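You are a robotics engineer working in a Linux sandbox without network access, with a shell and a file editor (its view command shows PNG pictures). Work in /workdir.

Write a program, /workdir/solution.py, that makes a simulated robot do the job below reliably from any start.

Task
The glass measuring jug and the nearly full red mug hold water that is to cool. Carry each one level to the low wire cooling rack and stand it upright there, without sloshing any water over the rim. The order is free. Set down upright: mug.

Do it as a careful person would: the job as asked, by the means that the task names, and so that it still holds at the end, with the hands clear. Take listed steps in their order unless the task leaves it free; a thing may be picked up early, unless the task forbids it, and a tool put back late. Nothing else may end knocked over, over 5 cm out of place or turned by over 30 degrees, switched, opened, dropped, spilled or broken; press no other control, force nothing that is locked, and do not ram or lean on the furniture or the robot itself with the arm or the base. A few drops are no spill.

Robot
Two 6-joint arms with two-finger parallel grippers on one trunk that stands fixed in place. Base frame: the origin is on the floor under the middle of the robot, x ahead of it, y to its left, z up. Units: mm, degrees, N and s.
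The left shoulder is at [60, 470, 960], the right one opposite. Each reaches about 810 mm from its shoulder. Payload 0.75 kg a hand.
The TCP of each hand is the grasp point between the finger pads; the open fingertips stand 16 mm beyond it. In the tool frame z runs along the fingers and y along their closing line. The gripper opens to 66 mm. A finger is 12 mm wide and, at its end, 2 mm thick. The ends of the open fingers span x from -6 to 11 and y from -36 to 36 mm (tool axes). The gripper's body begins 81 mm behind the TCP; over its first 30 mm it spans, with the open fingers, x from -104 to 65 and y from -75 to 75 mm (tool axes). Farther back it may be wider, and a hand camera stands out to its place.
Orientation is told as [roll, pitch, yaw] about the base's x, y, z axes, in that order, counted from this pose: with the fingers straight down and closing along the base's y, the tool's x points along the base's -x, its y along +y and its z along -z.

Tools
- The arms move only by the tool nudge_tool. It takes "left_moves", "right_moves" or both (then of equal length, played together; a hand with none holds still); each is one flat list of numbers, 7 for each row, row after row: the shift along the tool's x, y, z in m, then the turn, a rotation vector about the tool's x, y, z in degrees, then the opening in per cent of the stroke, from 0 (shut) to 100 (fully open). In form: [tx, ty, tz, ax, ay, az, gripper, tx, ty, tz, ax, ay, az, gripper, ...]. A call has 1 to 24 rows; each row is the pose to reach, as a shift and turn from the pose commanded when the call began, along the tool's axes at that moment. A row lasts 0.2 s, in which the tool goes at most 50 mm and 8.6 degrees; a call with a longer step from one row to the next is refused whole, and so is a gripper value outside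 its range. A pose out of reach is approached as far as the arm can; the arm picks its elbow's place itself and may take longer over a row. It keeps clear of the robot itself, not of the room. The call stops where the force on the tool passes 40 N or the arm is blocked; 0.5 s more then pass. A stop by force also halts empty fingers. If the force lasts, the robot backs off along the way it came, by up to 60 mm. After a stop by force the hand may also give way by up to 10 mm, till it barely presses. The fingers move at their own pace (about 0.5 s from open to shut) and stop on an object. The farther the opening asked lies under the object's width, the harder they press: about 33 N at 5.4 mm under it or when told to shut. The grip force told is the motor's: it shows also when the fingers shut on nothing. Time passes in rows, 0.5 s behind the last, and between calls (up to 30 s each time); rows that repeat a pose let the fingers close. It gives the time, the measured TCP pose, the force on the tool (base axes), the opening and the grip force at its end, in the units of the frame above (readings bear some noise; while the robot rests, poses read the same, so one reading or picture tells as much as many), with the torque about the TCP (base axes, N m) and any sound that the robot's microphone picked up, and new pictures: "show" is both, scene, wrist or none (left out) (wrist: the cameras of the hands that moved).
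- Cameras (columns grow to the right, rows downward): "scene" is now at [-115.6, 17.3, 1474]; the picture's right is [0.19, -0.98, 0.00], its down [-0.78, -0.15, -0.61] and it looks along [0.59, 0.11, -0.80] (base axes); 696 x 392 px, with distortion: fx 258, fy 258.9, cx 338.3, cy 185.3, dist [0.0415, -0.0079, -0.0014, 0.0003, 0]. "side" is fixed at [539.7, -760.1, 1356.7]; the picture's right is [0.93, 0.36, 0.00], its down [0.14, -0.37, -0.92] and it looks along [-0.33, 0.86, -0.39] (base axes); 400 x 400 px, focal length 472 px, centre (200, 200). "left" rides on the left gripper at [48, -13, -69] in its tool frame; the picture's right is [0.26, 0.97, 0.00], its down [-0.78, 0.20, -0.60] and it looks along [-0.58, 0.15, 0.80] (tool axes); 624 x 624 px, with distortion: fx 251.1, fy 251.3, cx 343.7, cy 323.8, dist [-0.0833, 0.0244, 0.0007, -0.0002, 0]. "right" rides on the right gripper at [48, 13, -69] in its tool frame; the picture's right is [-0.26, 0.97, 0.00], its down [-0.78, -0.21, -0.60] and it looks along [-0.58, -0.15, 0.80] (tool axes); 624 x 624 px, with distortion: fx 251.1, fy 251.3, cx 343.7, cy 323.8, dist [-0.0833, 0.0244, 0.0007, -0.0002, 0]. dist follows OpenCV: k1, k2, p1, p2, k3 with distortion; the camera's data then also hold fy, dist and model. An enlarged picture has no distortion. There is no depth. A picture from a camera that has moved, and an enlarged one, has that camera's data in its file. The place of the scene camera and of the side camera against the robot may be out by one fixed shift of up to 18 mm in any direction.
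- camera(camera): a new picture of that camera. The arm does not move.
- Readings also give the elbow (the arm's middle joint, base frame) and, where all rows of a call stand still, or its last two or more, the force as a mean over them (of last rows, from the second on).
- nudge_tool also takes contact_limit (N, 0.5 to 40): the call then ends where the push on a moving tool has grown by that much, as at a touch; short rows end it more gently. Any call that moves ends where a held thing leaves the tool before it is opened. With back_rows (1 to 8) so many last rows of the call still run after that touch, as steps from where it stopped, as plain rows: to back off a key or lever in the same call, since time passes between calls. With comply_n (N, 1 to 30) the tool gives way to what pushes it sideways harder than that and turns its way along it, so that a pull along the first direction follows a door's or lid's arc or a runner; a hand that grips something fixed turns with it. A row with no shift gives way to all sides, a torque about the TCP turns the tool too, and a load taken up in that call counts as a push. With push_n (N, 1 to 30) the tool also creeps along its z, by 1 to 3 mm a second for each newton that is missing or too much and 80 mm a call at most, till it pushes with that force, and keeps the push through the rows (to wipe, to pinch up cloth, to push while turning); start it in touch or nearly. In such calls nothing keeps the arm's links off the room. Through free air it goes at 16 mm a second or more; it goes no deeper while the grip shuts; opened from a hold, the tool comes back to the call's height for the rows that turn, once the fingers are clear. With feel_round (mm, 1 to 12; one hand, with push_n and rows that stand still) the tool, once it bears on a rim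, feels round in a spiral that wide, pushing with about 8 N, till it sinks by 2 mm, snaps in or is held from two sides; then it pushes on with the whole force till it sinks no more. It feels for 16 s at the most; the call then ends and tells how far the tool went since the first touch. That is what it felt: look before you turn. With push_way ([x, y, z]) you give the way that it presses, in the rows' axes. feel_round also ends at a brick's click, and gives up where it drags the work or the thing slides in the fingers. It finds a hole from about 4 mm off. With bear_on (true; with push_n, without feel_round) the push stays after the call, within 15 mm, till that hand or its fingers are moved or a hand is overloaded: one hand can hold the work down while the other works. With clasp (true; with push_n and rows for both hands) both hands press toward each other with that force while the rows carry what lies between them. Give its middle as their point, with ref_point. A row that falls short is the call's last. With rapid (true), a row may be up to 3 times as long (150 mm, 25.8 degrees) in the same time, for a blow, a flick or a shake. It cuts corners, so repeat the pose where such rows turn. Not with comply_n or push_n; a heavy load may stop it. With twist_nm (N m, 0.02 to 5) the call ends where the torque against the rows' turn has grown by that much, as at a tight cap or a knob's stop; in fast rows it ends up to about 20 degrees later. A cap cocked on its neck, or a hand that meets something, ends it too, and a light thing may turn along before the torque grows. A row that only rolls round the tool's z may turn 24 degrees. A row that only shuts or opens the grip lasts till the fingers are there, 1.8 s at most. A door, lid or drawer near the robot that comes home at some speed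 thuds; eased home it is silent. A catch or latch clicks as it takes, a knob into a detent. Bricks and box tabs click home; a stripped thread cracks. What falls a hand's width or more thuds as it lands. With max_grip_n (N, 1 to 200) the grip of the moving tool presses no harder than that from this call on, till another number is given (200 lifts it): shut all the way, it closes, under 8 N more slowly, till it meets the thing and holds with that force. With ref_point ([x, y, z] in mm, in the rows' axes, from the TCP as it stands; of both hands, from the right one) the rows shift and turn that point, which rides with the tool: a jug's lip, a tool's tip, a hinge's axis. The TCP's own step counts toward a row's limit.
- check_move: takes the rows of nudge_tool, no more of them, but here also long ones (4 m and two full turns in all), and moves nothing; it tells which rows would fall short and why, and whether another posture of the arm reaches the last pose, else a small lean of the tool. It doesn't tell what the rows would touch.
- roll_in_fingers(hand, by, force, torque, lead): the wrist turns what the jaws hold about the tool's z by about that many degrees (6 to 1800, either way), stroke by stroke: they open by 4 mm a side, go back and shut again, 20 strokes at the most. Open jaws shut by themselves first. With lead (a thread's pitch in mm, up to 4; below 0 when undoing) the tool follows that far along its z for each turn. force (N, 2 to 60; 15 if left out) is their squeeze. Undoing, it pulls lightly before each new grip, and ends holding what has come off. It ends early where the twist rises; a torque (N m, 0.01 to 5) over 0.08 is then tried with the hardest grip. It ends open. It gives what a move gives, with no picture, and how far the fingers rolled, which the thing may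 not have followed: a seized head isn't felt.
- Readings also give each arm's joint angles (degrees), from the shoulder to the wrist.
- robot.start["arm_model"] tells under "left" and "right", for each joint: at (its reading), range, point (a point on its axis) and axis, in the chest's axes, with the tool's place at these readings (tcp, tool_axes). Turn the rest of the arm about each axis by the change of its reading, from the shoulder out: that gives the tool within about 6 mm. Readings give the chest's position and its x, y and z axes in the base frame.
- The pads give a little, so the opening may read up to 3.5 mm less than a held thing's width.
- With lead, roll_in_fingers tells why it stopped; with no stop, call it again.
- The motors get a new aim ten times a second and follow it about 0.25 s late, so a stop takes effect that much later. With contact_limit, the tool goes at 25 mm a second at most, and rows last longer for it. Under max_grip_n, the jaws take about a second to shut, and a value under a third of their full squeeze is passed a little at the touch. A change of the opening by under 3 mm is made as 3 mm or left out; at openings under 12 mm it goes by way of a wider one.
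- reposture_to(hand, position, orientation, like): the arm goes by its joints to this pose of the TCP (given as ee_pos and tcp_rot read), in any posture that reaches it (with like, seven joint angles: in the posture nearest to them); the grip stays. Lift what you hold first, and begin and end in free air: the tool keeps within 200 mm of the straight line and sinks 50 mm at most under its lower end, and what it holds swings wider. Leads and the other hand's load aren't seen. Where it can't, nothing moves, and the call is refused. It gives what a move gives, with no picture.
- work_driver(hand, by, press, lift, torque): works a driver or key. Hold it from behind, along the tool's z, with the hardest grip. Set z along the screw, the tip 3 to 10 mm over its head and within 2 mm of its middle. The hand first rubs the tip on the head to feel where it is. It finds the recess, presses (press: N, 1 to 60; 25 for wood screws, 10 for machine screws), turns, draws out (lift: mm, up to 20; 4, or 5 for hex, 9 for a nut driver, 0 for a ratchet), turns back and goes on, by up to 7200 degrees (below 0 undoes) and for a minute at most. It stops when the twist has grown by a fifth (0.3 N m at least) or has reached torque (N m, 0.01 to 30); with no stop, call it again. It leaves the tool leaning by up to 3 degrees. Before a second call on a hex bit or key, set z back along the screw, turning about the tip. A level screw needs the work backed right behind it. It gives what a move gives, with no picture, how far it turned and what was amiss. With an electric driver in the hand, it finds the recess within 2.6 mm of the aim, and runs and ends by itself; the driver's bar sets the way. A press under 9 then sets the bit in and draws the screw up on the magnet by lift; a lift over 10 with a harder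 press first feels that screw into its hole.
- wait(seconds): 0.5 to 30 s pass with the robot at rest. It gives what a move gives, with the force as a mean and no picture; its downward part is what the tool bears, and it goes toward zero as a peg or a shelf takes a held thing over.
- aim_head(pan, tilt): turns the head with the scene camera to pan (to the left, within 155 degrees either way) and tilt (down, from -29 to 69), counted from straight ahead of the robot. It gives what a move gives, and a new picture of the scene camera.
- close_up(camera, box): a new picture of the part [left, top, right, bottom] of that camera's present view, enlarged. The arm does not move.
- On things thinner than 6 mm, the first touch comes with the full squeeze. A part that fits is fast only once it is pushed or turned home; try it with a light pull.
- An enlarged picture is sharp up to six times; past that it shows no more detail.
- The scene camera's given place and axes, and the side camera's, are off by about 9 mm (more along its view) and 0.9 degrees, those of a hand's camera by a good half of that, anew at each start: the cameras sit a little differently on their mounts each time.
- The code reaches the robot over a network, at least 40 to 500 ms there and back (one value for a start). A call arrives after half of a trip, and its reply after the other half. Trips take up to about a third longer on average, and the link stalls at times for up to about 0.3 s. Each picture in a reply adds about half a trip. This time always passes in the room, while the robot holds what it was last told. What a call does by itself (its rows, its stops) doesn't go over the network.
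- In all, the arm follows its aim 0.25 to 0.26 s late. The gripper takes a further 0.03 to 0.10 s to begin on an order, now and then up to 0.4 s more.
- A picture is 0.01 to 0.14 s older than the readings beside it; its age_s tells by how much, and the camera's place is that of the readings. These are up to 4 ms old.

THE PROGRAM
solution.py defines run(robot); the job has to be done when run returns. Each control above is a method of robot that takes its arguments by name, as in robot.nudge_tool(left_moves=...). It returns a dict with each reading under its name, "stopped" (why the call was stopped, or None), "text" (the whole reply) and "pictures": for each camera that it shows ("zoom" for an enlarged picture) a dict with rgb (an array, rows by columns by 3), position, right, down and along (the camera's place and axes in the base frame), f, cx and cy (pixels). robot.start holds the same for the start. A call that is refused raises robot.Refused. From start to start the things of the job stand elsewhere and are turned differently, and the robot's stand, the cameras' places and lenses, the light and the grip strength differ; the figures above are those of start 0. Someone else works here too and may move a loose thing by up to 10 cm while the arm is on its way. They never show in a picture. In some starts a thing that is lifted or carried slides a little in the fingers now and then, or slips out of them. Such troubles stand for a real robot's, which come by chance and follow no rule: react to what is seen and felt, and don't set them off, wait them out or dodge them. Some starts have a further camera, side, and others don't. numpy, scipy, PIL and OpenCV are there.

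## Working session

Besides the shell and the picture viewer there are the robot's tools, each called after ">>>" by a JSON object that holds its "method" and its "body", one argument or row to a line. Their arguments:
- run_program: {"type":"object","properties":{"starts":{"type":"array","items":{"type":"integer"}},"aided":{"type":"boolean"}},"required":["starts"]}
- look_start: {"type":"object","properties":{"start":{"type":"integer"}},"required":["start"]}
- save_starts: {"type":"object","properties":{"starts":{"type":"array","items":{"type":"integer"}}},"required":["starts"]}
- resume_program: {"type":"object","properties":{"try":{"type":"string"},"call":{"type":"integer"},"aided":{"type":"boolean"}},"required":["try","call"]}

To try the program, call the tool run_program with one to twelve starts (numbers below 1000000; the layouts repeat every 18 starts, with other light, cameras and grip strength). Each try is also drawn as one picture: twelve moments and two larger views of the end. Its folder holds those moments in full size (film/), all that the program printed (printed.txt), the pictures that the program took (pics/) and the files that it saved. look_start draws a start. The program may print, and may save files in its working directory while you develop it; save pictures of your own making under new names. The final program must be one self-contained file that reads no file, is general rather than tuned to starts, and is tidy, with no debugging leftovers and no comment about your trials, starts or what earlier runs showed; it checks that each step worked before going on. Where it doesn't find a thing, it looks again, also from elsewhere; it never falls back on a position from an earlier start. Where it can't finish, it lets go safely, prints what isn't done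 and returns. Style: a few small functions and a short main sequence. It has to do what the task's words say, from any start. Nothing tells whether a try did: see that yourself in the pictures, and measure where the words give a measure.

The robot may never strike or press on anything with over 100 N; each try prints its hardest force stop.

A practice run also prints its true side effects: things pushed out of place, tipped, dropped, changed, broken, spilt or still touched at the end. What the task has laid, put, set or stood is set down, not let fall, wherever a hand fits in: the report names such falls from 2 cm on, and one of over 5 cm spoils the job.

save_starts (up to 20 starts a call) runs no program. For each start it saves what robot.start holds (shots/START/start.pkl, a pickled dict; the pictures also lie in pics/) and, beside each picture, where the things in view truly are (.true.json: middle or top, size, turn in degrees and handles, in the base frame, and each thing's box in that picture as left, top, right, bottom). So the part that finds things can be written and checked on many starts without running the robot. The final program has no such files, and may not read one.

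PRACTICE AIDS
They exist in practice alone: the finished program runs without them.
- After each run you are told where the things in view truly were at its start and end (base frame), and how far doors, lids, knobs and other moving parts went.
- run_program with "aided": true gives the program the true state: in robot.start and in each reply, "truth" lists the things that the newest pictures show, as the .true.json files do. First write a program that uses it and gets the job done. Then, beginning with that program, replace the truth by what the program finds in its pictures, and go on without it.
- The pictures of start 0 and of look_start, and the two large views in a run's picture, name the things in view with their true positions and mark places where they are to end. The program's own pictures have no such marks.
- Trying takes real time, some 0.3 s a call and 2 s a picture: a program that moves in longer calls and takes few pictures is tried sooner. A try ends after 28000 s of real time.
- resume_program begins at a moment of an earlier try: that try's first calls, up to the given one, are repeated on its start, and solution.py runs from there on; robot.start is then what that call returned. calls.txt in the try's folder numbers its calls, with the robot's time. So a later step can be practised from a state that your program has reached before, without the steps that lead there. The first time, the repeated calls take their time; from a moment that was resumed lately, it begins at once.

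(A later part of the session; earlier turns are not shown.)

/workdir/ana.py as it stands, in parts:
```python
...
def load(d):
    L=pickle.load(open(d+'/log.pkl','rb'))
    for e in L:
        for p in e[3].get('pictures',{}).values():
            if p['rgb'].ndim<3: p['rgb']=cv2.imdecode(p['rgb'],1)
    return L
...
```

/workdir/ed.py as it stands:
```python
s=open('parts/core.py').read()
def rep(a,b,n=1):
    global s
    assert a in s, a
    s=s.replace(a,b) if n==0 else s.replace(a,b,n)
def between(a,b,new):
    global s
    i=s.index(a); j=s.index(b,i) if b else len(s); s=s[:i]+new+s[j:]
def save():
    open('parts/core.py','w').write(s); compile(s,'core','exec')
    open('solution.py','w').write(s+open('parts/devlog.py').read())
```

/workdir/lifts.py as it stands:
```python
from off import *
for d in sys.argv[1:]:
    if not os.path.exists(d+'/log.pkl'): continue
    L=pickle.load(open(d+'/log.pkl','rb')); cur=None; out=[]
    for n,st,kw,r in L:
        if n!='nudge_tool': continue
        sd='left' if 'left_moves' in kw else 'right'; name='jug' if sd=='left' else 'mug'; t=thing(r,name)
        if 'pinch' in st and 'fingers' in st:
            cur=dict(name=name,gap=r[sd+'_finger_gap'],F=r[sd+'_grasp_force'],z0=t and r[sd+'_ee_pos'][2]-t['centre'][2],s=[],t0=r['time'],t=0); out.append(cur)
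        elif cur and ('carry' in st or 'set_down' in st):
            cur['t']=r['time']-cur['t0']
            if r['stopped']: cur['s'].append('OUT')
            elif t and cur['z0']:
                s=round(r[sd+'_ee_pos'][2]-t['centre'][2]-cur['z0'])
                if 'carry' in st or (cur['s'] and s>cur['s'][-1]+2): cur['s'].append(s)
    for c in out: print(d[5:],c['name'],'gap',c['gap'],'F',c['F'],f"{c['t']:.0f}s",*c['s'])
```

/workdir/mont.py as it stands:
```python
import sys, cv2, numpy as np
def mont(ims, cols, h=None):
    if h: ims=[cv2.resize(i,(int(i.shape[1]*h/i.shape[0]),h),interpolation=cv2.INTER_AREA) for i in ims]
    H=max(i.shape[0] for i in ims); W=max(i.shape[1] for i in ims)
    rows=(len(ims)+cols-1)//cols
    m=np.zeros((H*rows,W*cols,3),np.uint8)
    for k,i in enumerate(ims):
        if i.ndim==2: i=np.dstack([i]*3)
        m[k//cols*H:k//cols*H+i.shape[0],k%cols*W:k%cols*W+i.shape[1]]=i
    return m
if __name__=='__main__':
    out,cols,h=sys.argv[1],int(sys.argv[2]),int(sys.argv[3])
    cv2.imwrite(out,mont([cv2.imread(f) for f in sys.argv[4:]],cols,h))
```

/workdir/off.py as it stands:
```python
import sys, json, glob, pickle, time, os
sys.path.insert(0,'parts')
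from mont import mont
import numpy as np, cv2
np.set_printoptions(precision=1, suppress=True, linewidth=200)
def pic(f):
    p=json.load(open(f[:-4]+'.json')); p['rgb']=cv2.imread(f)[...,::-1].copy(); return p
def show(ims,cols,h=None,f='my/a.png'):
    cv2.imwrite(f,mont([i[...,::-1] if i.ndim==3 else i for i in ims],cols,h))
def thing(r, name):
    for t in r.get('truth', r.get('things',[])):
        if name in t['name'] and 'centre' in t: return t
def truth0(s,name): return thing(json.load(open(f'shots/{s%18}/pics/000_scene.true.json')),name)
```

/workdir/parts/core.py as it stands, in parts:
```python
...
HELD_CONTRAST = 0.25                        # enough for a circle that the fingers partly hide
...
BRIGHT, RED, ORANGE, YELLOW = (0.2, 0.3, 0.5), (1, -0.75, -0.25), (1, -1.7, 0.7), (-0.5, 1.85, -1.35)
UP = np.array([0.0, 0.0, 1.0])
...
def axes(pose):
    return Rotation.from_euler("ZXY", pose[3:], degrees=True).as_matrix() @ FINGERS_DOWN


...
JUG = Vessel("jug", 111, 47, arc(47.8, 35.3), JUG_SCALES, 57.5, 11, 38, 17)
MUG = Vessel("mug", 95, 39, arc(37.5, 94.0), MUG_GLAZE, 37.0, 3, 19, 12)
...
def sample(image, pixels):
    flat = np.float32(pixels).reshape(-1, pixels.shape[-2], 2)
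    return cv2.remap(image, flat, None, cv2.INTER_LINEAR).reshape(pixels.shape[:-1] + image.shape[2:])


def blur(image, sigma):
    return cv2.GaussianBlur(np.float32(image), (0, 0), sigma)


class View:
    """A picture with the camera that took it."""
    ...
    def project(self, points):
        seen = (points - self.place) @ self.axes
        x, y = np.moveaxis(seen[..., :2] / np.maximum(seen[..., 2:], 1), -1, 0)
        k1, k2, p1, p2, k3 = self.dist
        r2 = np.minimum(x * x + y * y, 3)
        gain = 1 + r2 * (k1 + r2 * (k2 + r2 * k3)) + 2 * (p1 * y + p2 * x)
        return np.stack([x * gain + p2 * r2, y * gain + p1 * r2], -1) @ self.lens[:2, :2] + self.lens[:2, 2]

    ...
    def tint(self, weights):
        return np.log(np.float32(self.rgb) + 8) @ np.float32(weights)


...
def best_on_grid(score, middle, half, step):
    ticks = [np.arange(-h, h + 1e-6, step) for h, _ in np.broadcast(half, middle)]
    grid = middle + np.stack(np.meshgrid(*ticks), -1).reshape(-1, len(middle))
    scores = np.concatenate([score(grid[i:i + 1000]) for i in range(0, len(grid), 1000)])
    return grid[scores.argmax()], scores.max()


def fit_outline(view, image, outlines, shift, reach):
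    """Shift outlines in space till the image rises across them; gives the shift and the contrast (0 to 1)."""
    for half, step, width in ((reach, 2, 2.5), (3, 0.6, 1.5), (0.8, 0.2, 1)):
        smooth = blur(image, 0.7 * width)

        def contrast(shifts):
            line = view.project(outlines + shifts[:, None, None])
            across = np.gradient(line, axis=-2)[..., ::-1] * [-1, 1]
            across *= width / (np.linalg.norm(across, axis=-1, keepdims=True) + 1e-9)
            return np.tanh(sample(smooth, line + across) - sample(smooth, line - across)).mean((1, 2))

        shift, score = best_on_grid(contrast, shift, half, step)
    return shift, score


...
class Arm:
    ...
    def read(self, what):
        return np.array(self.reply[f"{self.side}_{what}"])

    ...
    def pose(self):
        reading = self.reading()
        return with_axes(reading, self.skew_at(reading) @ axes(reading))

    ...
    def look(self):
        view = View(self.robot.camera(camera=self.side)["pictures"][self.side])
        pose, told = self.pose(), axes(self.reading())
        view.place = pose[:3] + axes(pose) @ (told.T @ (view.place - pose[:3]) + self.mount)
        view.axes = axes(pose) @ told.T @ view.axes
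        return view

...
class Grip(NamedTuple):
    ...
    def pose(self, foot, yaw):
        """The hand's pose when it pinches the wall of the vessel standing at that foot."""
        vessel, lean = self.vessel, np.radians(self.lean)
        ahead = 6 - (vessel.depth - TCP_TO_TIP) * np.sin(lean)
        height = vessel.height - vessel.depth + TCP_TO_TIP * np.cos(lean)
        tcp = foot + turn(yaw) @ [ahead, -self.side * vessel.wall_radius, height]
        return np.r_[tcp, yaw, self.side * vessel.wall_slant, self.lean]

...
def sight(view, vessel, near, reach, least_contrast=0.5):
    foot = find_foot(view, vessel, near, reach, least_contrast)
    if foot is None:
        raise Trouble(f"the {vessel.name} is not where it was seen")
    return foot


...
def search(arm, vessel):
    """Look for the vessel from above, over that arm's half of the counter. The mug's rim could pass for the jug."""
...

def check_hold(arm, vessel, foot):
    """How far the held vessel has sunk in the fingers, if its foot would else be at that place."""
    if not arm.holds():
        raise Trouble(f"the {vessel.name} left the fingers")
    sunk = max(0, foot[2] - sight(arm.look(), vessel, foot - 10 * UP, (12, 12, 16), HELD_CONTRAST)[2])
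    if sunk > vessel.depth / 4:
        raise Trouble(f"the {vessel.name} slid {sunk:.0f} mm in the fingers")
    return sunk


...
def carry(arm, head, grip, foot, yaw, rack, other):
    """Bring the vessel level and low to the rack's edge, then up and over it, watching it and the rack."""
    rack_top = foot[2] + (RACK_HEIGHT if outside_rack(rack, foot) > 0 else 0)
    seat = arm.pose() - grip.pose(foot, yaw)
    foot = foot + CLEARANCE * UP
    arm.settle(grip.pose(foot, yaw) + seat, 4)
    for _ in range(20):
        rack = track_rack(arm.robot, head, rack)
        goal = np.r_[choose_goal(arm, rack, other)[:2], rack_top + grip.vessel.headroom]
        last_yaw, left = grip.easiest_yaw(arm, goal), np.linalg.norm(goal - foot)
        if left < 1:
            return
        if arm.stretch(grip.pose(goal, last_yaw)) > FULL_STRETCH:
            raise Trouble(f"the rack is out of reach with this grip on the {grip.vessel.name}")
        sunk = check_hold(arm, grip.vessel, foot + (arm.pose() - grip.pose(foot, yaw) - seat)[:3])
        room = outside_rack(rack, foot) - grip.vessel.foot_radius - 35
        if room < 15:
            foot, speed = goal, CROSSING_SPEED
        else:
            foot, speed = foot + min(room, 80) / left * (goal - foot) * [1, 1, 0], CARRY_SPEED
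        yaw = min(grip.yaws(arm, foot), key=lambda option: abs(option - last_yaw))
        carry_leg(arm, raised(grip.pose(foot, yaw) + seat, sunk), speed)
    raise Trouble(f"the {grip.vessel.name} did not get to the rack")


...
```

```bash
cd /workdir && python3 lifts.py runs/063*; for d in runs/063*; do echo $d $(grep check_hold $d/notes.txt | awk '{print substr($2,1,1) $4}'); done; grep -E "carry|fingers|fit_outline|set_down|check_hold" runs/063_start320/notes.txt | cut -c1-190 | sed -n 1,100p
```

```text
063_start307 jug gap 5.1 F 33.1 24s 0 -2 -1 -1
063_start307 mug gap 5.6 F 32.9 21s 0 0 0 0 3
063_start309 jug gap 4.2 F 25.3 30s 0 0 6 9 10
063_start309 mug gap 5.4 F 25.1 17s 0 4
063_start309 mug gap 3.8 F 25.0 17s 1 4
063_start314 jug gap 5.0 F 25.0 32s 2 2 0 2
063_start314 mug gap 5.3 F 24.7 18s 1 1
063_start315 jug gap 5.0 F 30.3 23s 0 6 6 4
063_start315 mug gap 6.3 F 29.9 20s -1 0 0 -2 -1
063_start316 jug gap 4.6 F 32.6 27s 1 0 0 1 1
063_start316 mug gap 5.1 F 32.6 23s 0 0 1 -1
063_start317 jug gap 5.3 F 21.8 29s 1 0 0 -1
063_start317 mug gap 5.0 F 22.1 20s 1 1 1
063_start318 jug gap 4.8 F 24.2 24s 2 2 9 9 15
063_start318 jug gap 5.1 F 24.0 21s 1 1 0 0
063_start318 mug gap 4.4 F 23.7 20s 1 0 0 0
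063_start319 jug gap 4.2 F 22.1 18s 0 -2 3
063_start319 mug gap 5.4 F 21.8 14s 0 1 1
063_start320 jug gap 4.2 F 33.2 14s 0 0
063_start320 jug gap 5.0 F 32.8 11s 0 12
063_start320 jug gap 4.0 F 33.3 8s 10
063_start320 jug gap 4.0 F 33.2 19s 1 0 0 7
063_start320 mug gap 5.0 F 32.7 17s 0 0 0 0
063_start321 jug gap 4.1 F 33.0 20s 0 1 1 0
063_start321 mug gap 5.5 F 32.8 15s 0 0 -1 0
063_start322 jug gap 3.6 F 29.4 20s 0 0 0
063_start322 mug gap 5.4 F 29.7 16s 3 3 3 5
063_start323 jug gap 3.8 F 29.1 26s 3 3 4 1
063_start323 mug gap 4.2 F 28.9 21s 0 3 1
runs/063_start307 j0.0 j0.0 j0.0 m0.0 m0.0
runs/063_start309 j0.0 j7.6 j9.4 m0.0 m0.0
runs/063_start314 j4.6 j4.0 m0.0
runs/063_start315 j0.0 j0.0 m0.0 m0.0
runs/063_start316 j1.0 j0.0 j2.6 m0.2 m0.4
runs/063_start317 j0.2 j0.0 m0.4
runs/063_start318 j0.0 j4.6 j0.2 j0.0 m0.0 m0.0
runs/063_start319 j1.0 j0.0 m0.4 m0.6
runs/063_start320 j2.4 j0.0 j0.0 m0.0 m0.0
runs/063_start321 j0.0 j0.0 m0.2 m0.0
runs/063_start322 j0.0 j0.0 m2.8 m1.4
runs/063_start323 j0.0 j1.8 m0.0 m0.2
    fit_outline [440.8  41.  906.2] d [13.8 -5.  -3.8] c 0.13
    fit_outline [449.1 415.5 903.6] d [-9.6 -9.8 -6.4] c 0.97
    fit_outline [ 3.6  3.2 -1.8] d [ 3.6  3.2 -1.8] c 0.85
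    fit_outline [450.1 427.3 905.4] d [ 1.  11.8  1.8] c 0.97
    fit_outline [455.9 423.9 910.2] d [ 5.8 -3.4  4.8] c 0.74
    fit_outline [455.9 422.5 909.6] d [ 0.  -1.4 -0.6] c 0.65
#22 44s l transfer>pinch>fingers [426.2 472.  995.2] j [  -3  108   66 -162] |F| 5 Fz 5 gap 4.2  [438. 414. 967.] 33.0 tilt 3
    fit_outline [457.9 418.3 911.4] d [ 2.  -4.2  1.8] c 0.43
#24 45s l carry>settle>move [ 425.9  472.8 1003.1] j [  -3  106   68 -161] |F| 15 Fz -15 gap 4.2  [437. 415. 975.] 33.0 tilt 3
#25 46s l carry>settle>move [ 426.1  472.9 1004.1] j [  -3  106   68 -161] |F| 15 Fz -15 gap 4.2  [438. 415. 976.] 33.0 tilt 3
    fit_outline [465.8 404.6 905.5] d [  8.  -14.6  -4.8] c 0.44
#28 49s l attempt>set_down>move [ 425.7  472.8 1000.6] j [  -3  107   67 -161] |F| 12 Fz -3 gap 4.2  [438. 415. 973.] 33.0 tilt 3
#29 50s l attempt>set_down>move [ 425.6  472.6 1000.4] j [  -3  107   67 -161] |F| 3 Fz -2 gap 4.2  [437. 415. 972.] 33.0 tilt 3
#30 51s l attempt>set_down>move [426.  472.8 998.7] j [  -3  107   67 -161] |F| 2 Fz 0 gap 4.2  [438. 415. 971.] 33.0 tilt 3
#31 52s l attempt>set_down>move [426.6 471.1 995.3] j [  -3  107   67 -162] |F| 5 Fz -3 gap 4.2  [437. 412. 968.] 32.0 tilt 3
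#32 54s l attempt>set_down>move [426.7 471.1 995.1] j [  -3  107   66 -162] |F| 5 Fz 4 gap 4.2  [438. 412. 968.] 33.0 tilt 3
#33 55s l attempt>set_down>move [426.3 471.2 994.8] j [  -3  107   66 -162] |F| 13 Fz 11 gap 4.2  [437. 413. 968.] 33.0 tilt 3
#34 56s l attempt>set_down>move [426.  471.5 994.7] j [  -3  108   66 -162] |F| 16 Fz 15 gap 4.2  [438. 413. 968.] 33.0 tilt 3
#35 57s l attempt>set_down>move [426.1 471.6 994.8] j [  -3  108   66 -161] |F| 4 Fz 1 gap 4.0  [439. 413. 968.] 34.0 tilt 4
#36 60s l attempt>let_go>fingers [427.8 474.8 995.6] j [  -3  108   65 -161] |F| 9 Fz -4 gap 32.5  [438. 411. 965.] 31.0 tilt 0
    fit_outline [456.5 415.3 908.6] d [ 27.6 -61.  -11.4] c 0.68
    fit_outline [452.5 419.3 906.8] d [-4.   4.  -1.8] c 0.98
    fit_outline [-0.2  0.   0.6] d [-0.2  0.   0.6] c 0.85
    fit_outline [451.5 419.1 906. ] d [-1.  -0.2 -0.8] c 0.98
    fit_outline [455.5 418.3 912. ] d [ 4.  -0.8  6. ] c 0.79
    fit_outline [456.5 415.9 909.2] d [ 1.  -2.4 -2.8] c 0.68
#61 107s l transfer>pinch>fingers [427.3 466.4 995.2] j [  -3  108   65 -159] |F| 5 Fz 4 gap 5.0  [439. 409. 966.] 31.0 tilt 2
    fit_outline [457.1 415.1 914.2] d [ 0.6 -0.8  5. ] c 0.46
#63 109s l carry>settle>move [ 426.2  465.6 1003.9] j [  -3  106   68 -159] |F| 15 Fz -15 gap 4.8  [438. 408. 975.] 31.0 tilt 2
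    fit_outline [456.6 413.7 920.5] d [ 0.6 -0.6  7.6] c 0.48
    check_hold jug sunk 2.4
#66 112s l carry>carry_leg>move [ 412.2  390.3 1007.9] j [  -5  107   67 -146] |F| 17 Fz -4 gap 4.0  [427. 332. 967.] 33.0 tilt 2
    fit_outline [443.5 338.2 914.1] d [ 3.2  0.2 -2.8] c 0.47
#69 114s l attempt>set_down>move [ 412.2  390.2 1007.4] j [  -6  108   66 -146] |F| 11 Fz 2 gap 4.2  [427. 332. 966.] 32.0 tilt 2
#70 116s l attempt>set_down>move [ 412.2  390.5 1007.2] j [  -6  108   66 -146] |F| 5 Fz 4 gap 4.2  [427. 332. 966.] 32.0 tilt 2
#71 117s l attempt>set_down>move [ 412.2  390.7 1007. ] j [  -6  108   66 -146] |F| 8 Fz 8 gap 4.2  [427. 332. 966.] 33.0 tilt 2
#72 118s l attempt>set_down>move [ 412.2  390.5 1007.1] j [  -6  108   66 -145] |F| 12 Fz -6 gap 4.2  [427. 332. 966.] 33.0 tilt 2
#73 120s l attempt>let_go>fingers [ 413.4  388.6 1008.3] j [  -6  108   66 -145] |F| 5 Fz -3 gap 33.0  [430. 331. 965.] 33.0 tilt 0
    fit_outline [445.8 338.2 912.8] d [ 32.  -50.   -7.2] c 0.82
    fit_outline [442.6 339.2 907. ] d [-3.2  1.  -5.8] c 0.96
    fit_outline [-1.4  0.8 -0.6] d [-1.4  0.8 -0.6] c 0.85
    fit_outline [446.2 340.2 914.8] d [3.6 1.  7.8] c 0.95
    fit_outline [445.  339.4 910.6] d [-1.2 -0.8 -4.2] c 0.89
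    fit_outline [446.2 340.2 910.8] d [1.2 0.8 0.2] c 0.83
#100 177s l transfer>pinch>fingers [393.7 366.7 998.1] j [ -6 110  67  70] |F| 9 Fz 2 gap 4.0  [429. 333. 967.] 34.0 tilt 3
    fit_outline [445.  343.2 915.4] d [-1.2  3.   4.6] c 0.55
#102 179s l carry>settle>move [ 394.4  367.7 1007.6] j [ -6 109  69  70] |F| 13 Fz -13 gap 3.5  [430. 333. 967.] 32.0 tilt 2
    fit_outline [447.5 342.6 913.5] d [ 1.8 -1.6 -1.4] c 0.63
#105 181s l attempt>set_down>move [ 393.6  368.7 1006.5] j [ -6 109  69  70] |F| 13 Fz 10 gap 3.5  [430. 335. 966.] 32.0 tilt 2
#106 183s l attempt>set_down>move [ 394.1  368.4 1006.4] j [ -6 109  69  70] |F| 17 Fz 17 gap 3.8  [430. 335. 966.] 33.0 tilt 1
#107 184s l attempt>set_down>move [ 394.6  367.9 1006.2] j [ -6 109  68  70] |F| 16 Fz 13 gap 3.8  [431. 335. 966.] 33.0 tilt 1
#108 185s l attempt>set_down>move [ 394.7  367.8 1006.3] j [ -6 109  69  70] |F| 16 Fz -0 gap 3.8  [431. 335. 966.] 33.0 tilt 1
#109 187s l attempt>let_go>fingers [ 397.4  366.4 1006.3] j [ -6 109  68  70] |F| 4 Fz -0 gap 33.2  [432. 334. 965.] 33.0 tilt 0
    fit_outline [445.7 343.2 912.6] d [ 49.4 -22.6  -7.4] c 0.83
    fit_outline [437.5 345.4 904.6] d [-8.2  2.2 -8. ] c 0.96
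    fit_outline [0.  1.6 0. ] d [0.  1.6 0. ] c 0.87
    fit_outline [443.9 344.2 906.8] d [ 6.4 -1.2  2.2] c 0.96
    fit_outline [447.7 340.  910.6] d [ 3.8 -4.2  3.8] c 0.77
    fit_outline [448.3 341.8 912. ] d [0.6 1.8 1.4] c 0.71
#137 234s l transfer>pinch>fingers [ 420.4  392.9 1001.1] j [  -4  107   65 -146] |F| 7 Fz 7 gap 4.0  [433. 333. 967.] 34.0 tilt 2
    fit_outline [450.9 338.  909.2] d [ 2.6 -3.8 -2.8] c 0.45
#139 236s l carry>settle>move [ 419.1  392.9 1006.9] j [  -4  106   67 -146] |F| 15 Fz -15 gap 4.0  [432. 333. 972.] 34.0 tilt 2
#140 237s l carry>settle>move [ 419.9  392.9 1009.2] j [  -4  106   67 -146] |F| 16 Fz -16 gap 4.0  [433. 334. 975.] 34.0 tilt 2
    fit_outline [448.4 341.  922.3] d [-2.  3. 15.] c 0.43
    check_hold jug sunk 0.0
#143 239s l carry>carry_leg>move [ 419.8  381.7 1013.4] j [  -4  105   67 -146] |F| 16 Fz -16 gap 4.0  [431. 322. 979.] 32.0 tilt 2
    fit_outline [447.9 327.6 927.1] d [-0.2  2.  15.6] c 0.43
    check_hold jug sunk 0.0
#146 242s l carry>carry_leg>move [ 365.7  199.7 1038.1] j [   1   93   72 -111] |F| 21 Fz -14 gap 3.5  [383. 139. 997.] 36.0 tilt 4
#148 244s l attempt>set_down>move [ 365.6  200.1 1037. ] j [   1   93   73 -111] |F| 1 Fz -0 gap 3.5  [383. 139. 995.] 36.0 tilt 4
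#149 246s l attempt>set_down>move [ 365.7  199.6 1033.6] j [   1   94   72 -111] |F| 9 Fz -2 gap 3.5  [383. 139. 992.] 36.0 tilt 4
#150 247s l attempt>set_down>move [ 366.   199.2 1030.7] j [   1   94   71 -111] |F| 12 Fz -1 gap 3.5  [383. 138. 990.] 36.0 tilt 4
#151 248s l attempt>set_down>move [ 364.8  200.1 1026.7] j [   1   95   70 -111] |F| 15 Fz -3 gap 3.5  [382. 139. 985.] 36.0 tilt 4
#152 249s l attempt>set_down>move [ 365.9  199.1 1025.3] j [   1   95   70 -111] |F| 2 Fz -1 gap 3.5  [384. 137. 985.] 36.0 tilt 4
#153 251s l attempt>set_down>move [ 366.   199.  1025.2] j [   1   95   69 -111] |F| 7 Fz 6 gap 3.5  [384. 137. 985.] 36.0 tilt 4
#154 252s l attempt>set_down>move [ 366.   199.1 1025. ] j [   1   95   69 -111] |F| 9 Fz 8 gap 3.5  [384. 137. 985.] 36.0 tilt 4
#155 253s l attempt>set_down>move [ 366.1  199.4 1025. ] j [   1   95   70 -111] |F| 13 Fz -8 gap 3.5  [384. 138. 985.] 36.0 tilt 4
#156 255s l attempt>let_go>fingers [ 367.4  198.7 1026.8] j [   1   95   70 -111] |F| 12 Fz -6 gap 33.0  [386. 138. 983.] 37.0 tilt 0
    fit_outline [397.4 149.3 929.2] d [ 30.  -49.6   9.2] c 0.58
    fit_outline [ 395.7 -302.1  905.8] d [ 5.8 10.6 -4.2] c 0.95
    fit_outline [-3.2  2.2 -9.2] d [-3.2  2.2 -9.2] c 0.90
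    fit_outline [ 403.1 -312.5  914. ] d [  7.4 -10.4   8.2] c 0.96
    fit_outline [ 406.7 -312.1  916.6] d [3.6 0.4 2.6] c 0.82
    fit_outline [ 406.5 -312.1  915.8] d [-0.2  0.  -0.8] c 0.78
#181 298s r transfer>pinch>fingers [ 399.4 -349.1 1007. ] j [  -4  105   70 -159] |F| 6 Fz 5 gap 5.0  [ 389. -315.  958.] -175.0 tilt 0
    fit_outline [ 407.5 -313.1  915.8] d [ 1. -1.  0.] c 0.64
#183 300s r carry>settle>move [ 400.2 -350.  1014.2] j [  -4  104   72 -159] |F| 14 Fz -14 gap 5.0  [ 390. -316.  965.] -175.0 tilt 0
#184 302s r carry>settle>move [ 399.6 -349.9 1016.9] j [  -4  103   73 -159] |F| 15 Fz -15 gap 5.0  [ 389. -316.  968.] -175.0 tilt 0
    fit_outline [ 407.9 -313.9  926.3] d [ 0.2  0.  10.6] c 0.63
    check_hold mug sunk 0.0
#187 305s r carry>carry_leg>move [ 395.7 -269.9 1022.1] j [   1   96   74 -144] |F| 20 Fz -12 gap 5.0  [ 388. -235.  973.] -177.0 tilt 1
    fit_outline [ 405.5 -234.   931.3] d [ 0.4  0.2 10.4] c 0.63
    check_hold mug sunk 0.0
#190 308s r carry>carry_leg>move [ 386.8  -97.7 1035.2] j [  23   62   87 -125] |F| 27 Fz -14 gap 5.0  [379. -62. 986.] -177.0 tilt 1
#192 310s r attempt>set_down>move [ 386.5  -98.4 1031. ] j [  23   62   87 -125] |F| 11 Fz 1 gap 5.0  [379. -62. 981.] -178.0 tilt 1
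#193 311s r attempt>set_down>move [ 386.4  -98.3 1026. ] j [  23   63   86 -125] |F| 21 Fz 2 gap 5.0  [379. -62. 976.] -177.0 tilt 1
#194 312s r attempt>set_down>move [ 387.   -96.6 1025. ] j [  23   64   85 -125] |F| 24 Fz 4 gap 5.0  [379. -60. 976.] -177.0 tilt 1
#195 313s r attempt>set_down>move [ 386.2  -97.9 1025.1] j [  22   65   84 -125] |F| 25 Fz 6 gap 5.0  [379. -61. 976.] -177.0 tilt 1
#196 315s r attempt>set_down>move [ 386.5  -97.5 1025. ] j [  22   65   84 -125] |F| 15 Fz -5 gap 5.0  [379. -61. 976.] -177.0 tilt 1
#197 316s r attempt>set_down>move [ 386.6  -97.4 1025. ] j [  22   65   84 -125] |F| 22 Fz -8 gap 5.0  [379. -61. 976.] -177.0 tilt 1
```

```bash
cd /workdir && cat > t_sunk.py <<'E'
from off import *
from core import *
import re
from multiprocessing import Pool
cv2.setNumThreads(1)
def fit(view,vessel,shift,reach):
    image=(25 if vessel is JUG else 6)*view.tint(RED); outlines=vessel.circle[None]
    for half, step, width in ((reach, 2, 2.5), (3, 0.6, 1.5), (0.8, 0.2, 1)):
        smooth = blur(image, 0.7 * width)
        def contrast(shifts):
            line = view.project(outlines + shifts[:, None, None])
            across = np.gradient(line, axis=-2)[..., ::-1] * [-1, 1]
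            across *= width / (np.linalg.norm(across, axis=-1, keepdims=True) + 1e-9)
            return np.tanh(sample(smooth, line + across) - sample(smooth, line - across)).mean((1, 2))
        shift, score = best_on_grid(contrast, shift, np.minimum(half,reach), step)
    return shift, score
class Replay:
    class Refused(Exception): pass
    def __init__(s,d):
        s.L=pickle.load(open(d+'/log.pkl','rb')); s.i=0
        s.fs=[f for f in sorted(glob.glob(d+'/pics/*.png')) if not os.path.basename(f).startswith('000')]
def one(d):
    R=Replay(d); out=[]; k=0; last=None; ref=None
    notes=open(d+'/notes.txt').read().split('\n')
    for i,(n,st,kw,r) in enumerate(R.L):
        f=None
        if r.get('pictures'): f=R.fs[k]; k+=1
        if n=='nudge_tool': last=(i,st,r)
        if n!='camera' or kw['camera']=='scene': continue
        sd=kw['camera']; assert sd in f
        vessel=JUG if sd=='left' else MUG
        if 'pinch' in st and 'fingers' in last[1]:
            j=[a for a,l in enumerate(notes) if l.startswith(f'#{last[0]+1} ')][0]
            near=np.float64(re.search(r'\[(.*?)\]',notes[j+1]).group(1).split())
            v=View(pic(f)); foot,c=fit(v,vessel,near,np.array([20,20,16.]))
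            t=thing(last[2],vessel.name); ref=(v,foot,t and last[2][sd+'_ee_pos'][2]-t['centre'][2],t and t['tilt'],c)
        elif 'check_hold' in st:
            v,foot,z0,t0,c=ref; v.rgb=pic(f)['rgb']; t=thing(r,vessel.name)
            if not(t and z0): continue
            row=f"{d[5:]} {vessel.name} c0 {c:.2f} true {last[2][sd+'_ee_pos'][2]-t['centre'][2]-z0:5.1f} tilt {t0}>{t['tilt']} "
            for lat in (12,4,0):
                s,c=fit(v,vessel,foot-10*UP,np.array([lat,lat,16.])); row+=f"| {foot[2]-s[2]:5.1f} {c:.2f} "
            out.append(row)
    return out
if __name__=='__main__':
    with Pool(2) as p:
        for rs in p.map(one,sys.argv[1:]): print('\n'.join(rs))
E
time python3 t_sunk.py runs/059* runs/063* | sort -k2,2 -s
```

```text
059_start306 jug c0 0.59 true   0.5 tilt 2>2 |  -2.4 0.63 |  -2.4 0.63 |  -1.0 0.48 
059_start306 jug c0 0.59 true  -0.7 tilt 2>3 |  -3.6 0.61 |  -3.6 0.61 |  -1.4 0.46 
059_start306 jug c0 0.59 true  -0.6 tilt 2>3 |  -3.6 0.59 |  -3.6 0.59 |  -0.8 0.45 
059_start307 jug c0 0.64 true  -0.7 tilt 1>1 |  -0.8 0.66 |  -0.8 0.66 |  -0.8 0.66 
059_start307 jug c0 0.64 true   4.7 tilt 1>6 |   7.0 0.63 |   7.0 0.63 |   7.2 0.44 
059_start307 jug c0 0.64 true  27.2 tilt 1>15 |  19.8 0.38 |  13.8 0.24 |  29.8 0.07 
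059_start307 jug c0 0.56 true  -0.2 tilt 2>2 |  -0.4 0.59 |  -0.4 0.59 |  -0.4 0.59 
059_start308 jug c0 0.69 true  -0.2 tilt 2>2 |  -0.8 0.72 |  -0.8 0.72 |  -1.0 0.69 
059_start308 jug c0 0.69 true   5.9 tilt 2>2 |  -2.8 0.32 |  -1.6 0.29 |   2.2 0.18 
059_start308 jug c0 0.69 true   5.2 tilt 2>3 |   5.6 0.65 |   5.6 0.65 |  -0.6 0.43 
059_start309 jug c0 0.68 true  11.4 tilt 1>1 |  12.8 0.69 |  12.8 0.69 |   9.0 0.66 
059_start309 jug c0 0.68 true   9.4 tilt 1>0 |  11.2 0.70 |  11.2 0.70 |   9.8 0.63 
059_start309 jug c0 0.68 true  10.8 tilt 1>1 |  10.8 0.68 |  10.8 0.68 |   9.0 0.63 
059_start310 jug c0 0.65 true  -0.4 tilt 0>1 |   0.0 0.64 |   0.0 0.64 |  -1.0 0.61 
059_start310 jug c0 0.65 true  -4.3 tilt 0>3 |  -1.0 0.59 |  -1.0 0.59 |   0.4 0.57 
059_start311 jug c0 0.41 true   0.2 tilt 0>0 |  -9.8 0.44 |  -0.8 0.39 |  -0.2 0.38 
059_start311 jug c0 0.41 true   1.7 tilt 0>1 |  -8.6 0.46 |   1.0 0.43 |   1.0 0.37 
059_start312 jug c0 0.43 true   1.3 tilt 3>2 |  15.4 0.46 |  15.4 0.46 |   0.0 0.42 
059_start312 jug c0 0.43 true  10.6 tilt 3>2 |  25.6 0.42 |  24.4 0.39 |  11.0 0.31 
059_start312 jug c0 0.43 true  10.4 tilt 3>2 |  24.2 0.43 |  24.2 0.43 |  10.4 0.32 
059_start313 jug c0 0.54 true   0.2 tilt 2>2 |  -6.6 0.62 |  -6.6 0.62 |  -0.4 0.54 
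059_start313 jug c0 0.54 true   0.1 tilt 2>2 |   0.8 0.54 |   0.8 0.54 |   0.0 0.53 
059_start313 jug c0 0.54 true   0.3 tilt 2>2 |   0.6 0.53 |   0.6 0.53 |   0.2 0.52 
059_start314 jug c0 0.64 true  -1.1 tilt 0>0 |  -0.8 0.66 |  -0.8 0.66 |  -0.6 0.66 
059_start314 jug c0 0.64 true  -2.4 tilt 0>1 |  -0.8 0.57 |  -0.8 0.57 |  -0.2 0.56 
063_start307 jug c0 0.65 true  -1.0 tilt 2>3 |  -1.4 0.66 |  -1.4 0.66 |  -2.4 0.63 
063_start307 jug c0 0.65 true  -1.5 tilt 2>4 |   0.0 0.71 |   0.0 0.71 |  -2.2 0.67 
063_start307 jug c0 0.65 true  -1.7 tilt 2>3 |   0.0 0.72 |   0.0 0.72 |  -2.2 0.66 
063_start309 jug c0 0.65 true  -1.1 tilt 1>1 |   0.0 0.69 |   0.0 0.69 |  -0.6 0.64 
063_start309 jug c0 0.65 true   6.1 tilt 1>2 |  10.6 0.72 |  10.6 0.72 |   5.8 0.39 
063_start309 jug c0 0.65 true   7.6 tilt 1>3 |  10.6 0.71 |  10.6 0.71 |   5.8 0.44 
063_start314 jug c0 0.64 true   1.8 tilt 0>1 |   1.2 0.63 |   1.2 0.63 |   2.0 0.55 
063_start314 jug c0 0.64 true   0.3 tilt 0>2 |   4.0 0.52 |   4.0 0.52 |   2.6 0.41 
063_start315 jug c0 0.69 true  -0.1 tilt 3>3 |   0.0 0.69 |   0.0 0.69 |  -0.2 0.68 
063_start315 jug c0 0.69 true   6.5 tilt 3>1 |  -1.4 0.68 |  -1.4 0.68 |  -1.4 0.68 
063_start316 jug c0 0.73 true   0.1 tilt 3>3 |  -0.2 0.76 |  -0.2 0.76 |   0.0 0.72 
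063_start316 jug c0 0.73 true  -0.4 tilt 3>4 |  -1.2 0.75 |  -1.2 0.75 |   0.0 0.72 
063_start316 jug c0 0.73 true   0.8 tilt 3>3 |  -2.0 0.70 |  -2.0 0.70 |   0.0 0.66 
063_start317 jug c0 0.76 true   0.2 tilt 2>2 |   0.0 0.77 |   0.0 0.77 |  -0.8 0.74 
063_start317 jug c0 0.76 true  -1.3 tilt 2>3 |   1.4 0.74 |   1.4 0.74 |   0.0 0.74 
063_start318 jug c0 0.71 true   1.4 tilt 0>2 |   2.2 0.67 |   2.2 0.67 |   4.4 0.48 
063_start318 jug c0 0.71 true   8.9 tilt 0>8 |   6.6 0.62 |   6.6 0.62 |  11.2 0.35 
063_start318 jug c0 0.71 true  15.1 tilt 0>2 |  13.4 0.69 |  13.4 0.69 |  21.4 0.27 
063_start318 jug c0 0.60 true   0.6 tilt 1>0 |  -0.4 0.62 |  -0.4 0.62 |  -0.8 0.60 
063_start318 jug c0 0.60 true   0.5 tilt 1>1 |  -1.6 0.58 |  -1.6 0.58 |   0.2 0.56 
063_start319 jug c0 0.55 true   0.5 tilt 2>2 |  -0.6 0.55 |  -0.6 0.55 |  -0.4 0.55 
063_start319 jug c0 0.55 true  -2.0 tilt 2>3 |   3.6 0.45 |   3.6 0.45 |   0.4 0.50 
063_start320 jug c0 0.42 true  -0.1 tilt 3>3 |  -1.0 0.38 |  -1.0 0.38 |  -0.4 0.38 
063_start320 jug c0 0.46 true  -0.3 tilt 2>2 |   1.0 0.52 |   1.0 0.52 |   0.6 0.45 
063_start320 jug c0 0.46 true  11.7 tilt 2>2 |  12.4 0.52 |  12.4 0.52 |   8.2 0.32 
063_start320 jug c0 0.60 true   9.5 tilt 3>2 |   9.4 0.61 |   9.4 0.61 |   4.8 0.51 
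063_start320 jug c0 0.48 true   0.1 tilt 2>2 |  -0.4 0.51 |  -0.4 0.51 |   0.0 0.47 
063_start320 jug c0 0.48 true  -0.7 tilt 2>2 |   0.6 0.47 |   0.6 0.47 |  -0.6 0.43 
063_start321 jug c0 0.63 true  -0.1 tilt 2>2 |  -1.6 0.72 |  -1.6 0.72 |  -1.6 0.69 
063_start321 jug c0 0.63 true  -0.2 tilt 2>2 |  -0.8 0.75 |  -0.8 0.75 |  -1.2 0.63 
063_start322 jug c0 0.71 true  -0.6 tilt 3>3 |  -0.8 0.73 |  -0.8 0.73 |  -0.8 0.73 
063_start322 jug c0 0.71 true   0.0 tilt 3>3 |  -0.8 0.75 |  -0.8 0.75 |  -0.8 0.75 
063_start323 jug c0 0.69 true   1.6 tilt 1>1 |  -0.2 0.69 |  -0.2 0.69 |   1.8 0.62 
063_start323 jug c0 0.69 true   3.5 tilt 1>2 |   0.2 0.65 |   0.2 0.65 |   1.8 0.61 
059_start306 mug c0 0.59 true   0.8 tilt 2>1 |   0.4 0.58 |   0.4 0.58 |   0.2 0.57 
059_start306 mug c0 0.59 true   0.1 tilt 2>2 |   0.6 0.57 |   0.6 0.57 |   0.4 0.57 
059_start306 mug c0 0.59 true  -0.1 tilt 2>2 |   0.4 0.59 |   0.4 0.59 |   0.4 0.58 
059_start307 mug c0 0.60 true  -0.1 tilt 0>1 |   0.2 0.60 |   0.2 0.60 |   0.2 0.60 
059_start308 mug c0 0.58 true   0.0 tilt 1>1 |   1.0 0.57 |   1.0 0.57 |   0.0 0.56 
059_start308 mug c0 0.58 true   0.0 tilt 1>1 |   1.0 0.58 |   1.0 0.58 |   0.0 0.56 
059_start309 mug c0 0.37 true  -0.4 tilt 1>1 |  -0.2 0.37 |  -0.2 0.37 |   0.0 0.36 
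059_start309 mug c0 0.37 true   1.8 tilt 1>1 |   0.0 0.35 |   0.0 0.35 |   0.0 0.35 
059_start309 mug c0 0.40 true   0.8 tilt 0>1 |  26.8 0.30 |   2.2 0.41 |  -0.2 0.27 
059_start310 mug c0 0.51 true  -1.0 tilt 2>2 |   0.0 0.51 |   0.0 0.51 |   0.0 0.51 
059_start310 mug c0 0.51 true   0.2 tilt 2>2 |  -0.4 0.52 |  -0.4 0.52 |  -0.4 0.52 
059_start311 mug c0 0.64 true   1.0 tilt 0>1 |   2.2 0.57 |   2.2 0.57 |   1.6 0.41 
059_start311 mug c0 0.64 true   2.0 tilt 0>3 |   2.6 0.52 |   2.6 0.52 |   2.2 0.43 
059_start311 mug c0 0.64 true   2.8 tilt 0>2 |   2.2 0.47 |   2.2 0.47 |   2.4 0.40 
059_start312 mug c0 0.54 true  -0.1 tilt 0>0 |   0.0 0.55 |   0.0 0.55 |   0.0 0.55 
059_start312 mug c0 0.54 true   0.3 tilt 0>0 |  -0.4 0.54 |  -0.4 0.54 |   0.0 0.54 
059_start313 mug c0 0.53 true   0.6 tilt 0>1 |   0.8 0.54 |   0.8 0.54 |   0.6 0.52 
059_start313 mug c0 0.53 true   1.4 tilt 0>2 |   0.4 0.57 |   0.4 0.57 |   0.6 0.55 
059_start314 mug c0 0.65 true   6.6 tilt 1>11 |  18.6 0.49 |  18.6 0.49 |  14.6 0.40 
059_start314 mug c0 0.63 true   8.3 tilt 0>15 |  22.4 0.41 |  22.4 0.41 |  22.0 0.28 
059_start314 mug c0 0.63 true  -0.3 tilt 0>0 |  -0.4 0.63 |  -0.4 0.63 |  -0.4 0.63 
063_start307 mug c0 0.63 true  -0.7 tilt 2>1 |   0.2 0.63 |   0.2 0.63 |   0.2 0.63 
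063_start307 mug c0 0.63 true  -0.5 tilt 2>2 |   0.2 0.63 |   0.2 0.63 |   0.2 0.63 
063_start309 mug c0 0.36 true  -0.7 tilt 1>1 |   0.0 0.36 |   0.0 0.36 |   0.2 0.37 
063_start309 mug c0 0.36 true   4.5 tilt 1>1 |   5.4 0.37 |   5.4 0.37 |   5.4 0.37 
063_start309 mug c0 0.36 true   0.0 tilt 3>3 |   0.0 0.36 |   0.0 0.36 |   0.0 0.36 
063_start314 mug c0 0.64 true  -0.1 tilt 0>0 |   0.0 0.64 |   0.0 0.64 |   0.0 0.64 
063_start315 mug c0 0.60 true   0.0 tilt 1>1 |   0.4 0.60 |   0.4 0.60 |   0.0 0.58 
063_start315 mug c0 0.60 true  -1.5 tilt 1>2 |   0.4 0.59 |   0.4 0.59 |   0.0 0.59 
063_start316 mug c0 0.47 true   0.5 tilt 1>1 |   0.4 0.46 |   0.4 0.46 |   0.0 0.45 
063_start316 mug c0 0.47 true   0.6 tilt 1>0 |   0.4 0.49 |   0.4 0.49 |   0.0 0.48 
063_start317 mug c0 0.56 true  -0.2 tilt 0>1 |   0.8 0.60 |   0.8 0.60 |   0.8 0.58 
063_start318 mug c0 0.43 true   0.0 tilt 2>2 |  -0.4 0.45 |  -0.4 0.45 |  -0.2 0.45 
063_start318 mug c0 0.43 true  -0.4 tilt 2>2 |  14.8 0.34 |  -1.2 0.44 |  -0.6 0.43 
063_start319 mug c0 0.52 true   0.4 tilt 0>0 |   0.2 0.53 |   0.2 0.53 |   0.0 0.53 
063_start319 mug c0 0.52 true   1.0 tilt 0>0 |   0.0 0.52 |   0.0 0.52 |   0.0 0.52 
063_start320 mug c0 0.51 true  -0.1 tilt 0>0 |   0.2 0.51 |   0.2 0.51 |   0.0 0.51 
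063_start320 mug c0 0.51 true   0.1 tilt 0>1 |   0.0 0.51 |   0.0 0.51 |   0.0 0.51 
063_start321 mug c0 0.68 true   0.5 tilt 1>0 |   0.0 0.68 |   0.0 0.68 |   0.0 0.68 
063_start321 mug c0 0.68 true  -0.6 tilt 1>1 |   0.0 0.67 |   0.0 0.67 |   0.0 0.67 
063_start322 mug c0 0.53 true   1.6 tilt 0>2 |   2.2 0.61 |   2.2 0.61 |   1.6 0.56 
063_start322 mug c0 0.53 true   3.3 tilt 0>1 |   2.4 0.64 |   2.4 0.64 |   1.8 0.59 
063_start323 mug c0 0.55 true   0.1 tilt 2>1 |   0.2 0.57 |   0.2 0.57 |   0.0 0.56 
063_start323 mug c0 0.55 true   1.9 tilt 2>2 |   0.2 0.57 |   0.2 0.57 |   0.2 0.57 
real	0m19.694s
user	0m29.682s
sys	0m6.116s
```

```bash
cd /workdir && sed -i 's/for lat in (12,4,0)/for lat in (2,1,0)/' t_sunk.py && python3 t_sunk.py runs/059* runs/063* | sort -k2,2 -s | awk '$6>3 || $10>3 || $13>3 || $16>3 || $10<-3 || $13<-3'
```

```text
059_start306 jug c0 0.59 true  -0.7 tilt 2>3 |  -3.6 0.61 |  -3.6 0.61 |  -1.4 0.46 
059_start306 jug c0 0.59 true  -0.6 tilt 2>3 |  -3.8 0.59 |  -3.8 0.59 |  -0.8 0.45 
059_start307 jug c0 0.64 true   4.7 tilt 1>6 |   7.0 0.63 |   7.0 0.63 |   7.2 0.44 
059_start307 jug c0 0.64 true  27.2 tilt 1>15 |   6.4 0.27 |  29.6 0.09 |  29.8 0.07 
059_start308 jug c0 0.69 true   5.9 tilt 2>2 |  -0.4 0.29 |  -0.4 0.29 |   2.2 0.18 
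059_start308 jug c0 0.69 true   5.2 tilt 2>3 |   5.6 0.65 |   3.8 0.60 |  -0.6 0.43 
059_start309 jug c0 0.68 true  11.4 tilt 1>1 |   9.8 0.68 |   9.8 0.68 |   9.0 0.66 
059_start309 jug c0 0.68 true   9.4 tilt 1>0 |  11.2 0.70 |  11.2 0.70 |   9.8 0.63 
059_start309 jug c0 0.68 true  10.8 tilt 1>1 |  12.6 0.68 |   9.2 0.68 |   9.0 0.63 
059_start312 jug c0 0.43 true  10.6 tilt 3>2 |   7.4 0.40 |   9.2 0.37 |  11.0 0.31 
059_start312 jug c0 0.43 true  10.4 tilt 3>2 |   7.8 0.39 |   9.4 0.37 |  10.4 0.32 
063_start309 jug c0 0.65 true   6.1 tilt 1>2 |  10.0 0.71 |   7.4 0.64 |   5.8 0.39 
063_start309 jug c0 0.65 true   7.6 tilt 1>3 |   9.4 0.70 |   7.4 0.61 |   5.8 0.44 
063_start314 jug c0 0.64 true   0.3 tilt 0>2 |   4.0 0.52 |   3.8 0.53 |   2.6 0.41 
063_start315 jug c0 0.69 true   6.5 tilt 3>1 |  -1.4 0.68 |  -1.4 0.68 |  -1.4 0.68 
063_start318 jug c0 0.71 true   1.4 tilt 0>2 |   2.2 0.67 |   2.2 0.67 |   4.4 0.48 
063_start318 jug c0 0.71 true   8.9 tilt 0>8 |   6.8 0.62 |   7.8 0.55 |  11.2 0.35 
063_start318 jug c0 0.71 true  15.1 tilt 0>2 |  13.4 0.69 |  15.4 0.59 |  21.4 0.27 
063_start320 jug c0 0.46 true  11.7 tilt 2>2 |  12.4 0.52 |  11.2 0.51 |   8.2 0.32 
063_start320 jug c0 0.60 true   9.5 tilt 3>2 |   9.4 0.61 |   7.4 0.58 |   4.8 0.51 
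063_start323 jug c0 0.69 true   3.5 tilt 1>2 |   0.2 0.65 |   0.2 0.65 |   1.8 0.61 
059_start311 mug c0 0.64 true   2.8 tilt 0>2 |   3.2 0.48 |   3.2 0.48 |   2.4 0.40 
059_start314 mug c0 0.65 true   6.6 tilt 1>11 |  18.0 0.49 |  13.2 0.51 |  14.6 0.40 
059_start314 mug c0 0.63 true   8.3 tilt 0>15 |  21.6 0.41 |  22.2 0.41 |  22.0 0.28 
063_start309 mug c0 0.36 true   4.5 tilt 1>1 |   5.4 0.37 |   5.4 0.37 |   5.4 0.37 
063_start322 mug c0 0.53 true   3.3 tilt 0>1 |   2.4 0.64 |   2.4 0.64 |   1.8 0.59 
```

```bash
cd /workdir && python3 - <<'E'
from ed import *
rep('shift, score = best_on_grid(contrast, shift, half, step)','shift, score = best_on_grid(contrast, shift, np.minimum(half, reach), step)')
rep('''def check_hold(arm, vessel, foot):
    """How far the held vessel has sunk in the fingers, if its foot would else be at that place."""''','''def check_hold(arm, vessel, in_hand):
    """How far the held vessel has sunk in the fingers since its foot was at that place in tool axes."""''')
rep('''    sunk = max(0, foot[2] - sight(arm.look(), vessel, foot - 10 * UP, (12, 12, 16), HELD_CONTRAST)[2])''','''    foot = arm.pose()[:3] + axes(arm.pose()) @ in_hand
    sunk = max(0, foot[2] - sight(arm.look(), vessel, foot - 10 * UP, (1, 1, 16), HELD_CONTRAST)[2])''')
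rep('''    seat = arm.pose() - grip.pose(foot, yaw)
''','''    seat = arm.pose() - grip.pose(foot, yaw)
    in_hand = (foot - arm.pose()[:3]) @ axes(arm.pose())
''')
rep('check_hold(arm, grip.vessel, foot + (arm.pose() - grip.pose(foot, yaw) - seat)[:3])','check_hold(arm, grip.vessel, in_hand)')
save()
E
```

```text
(no output)
```

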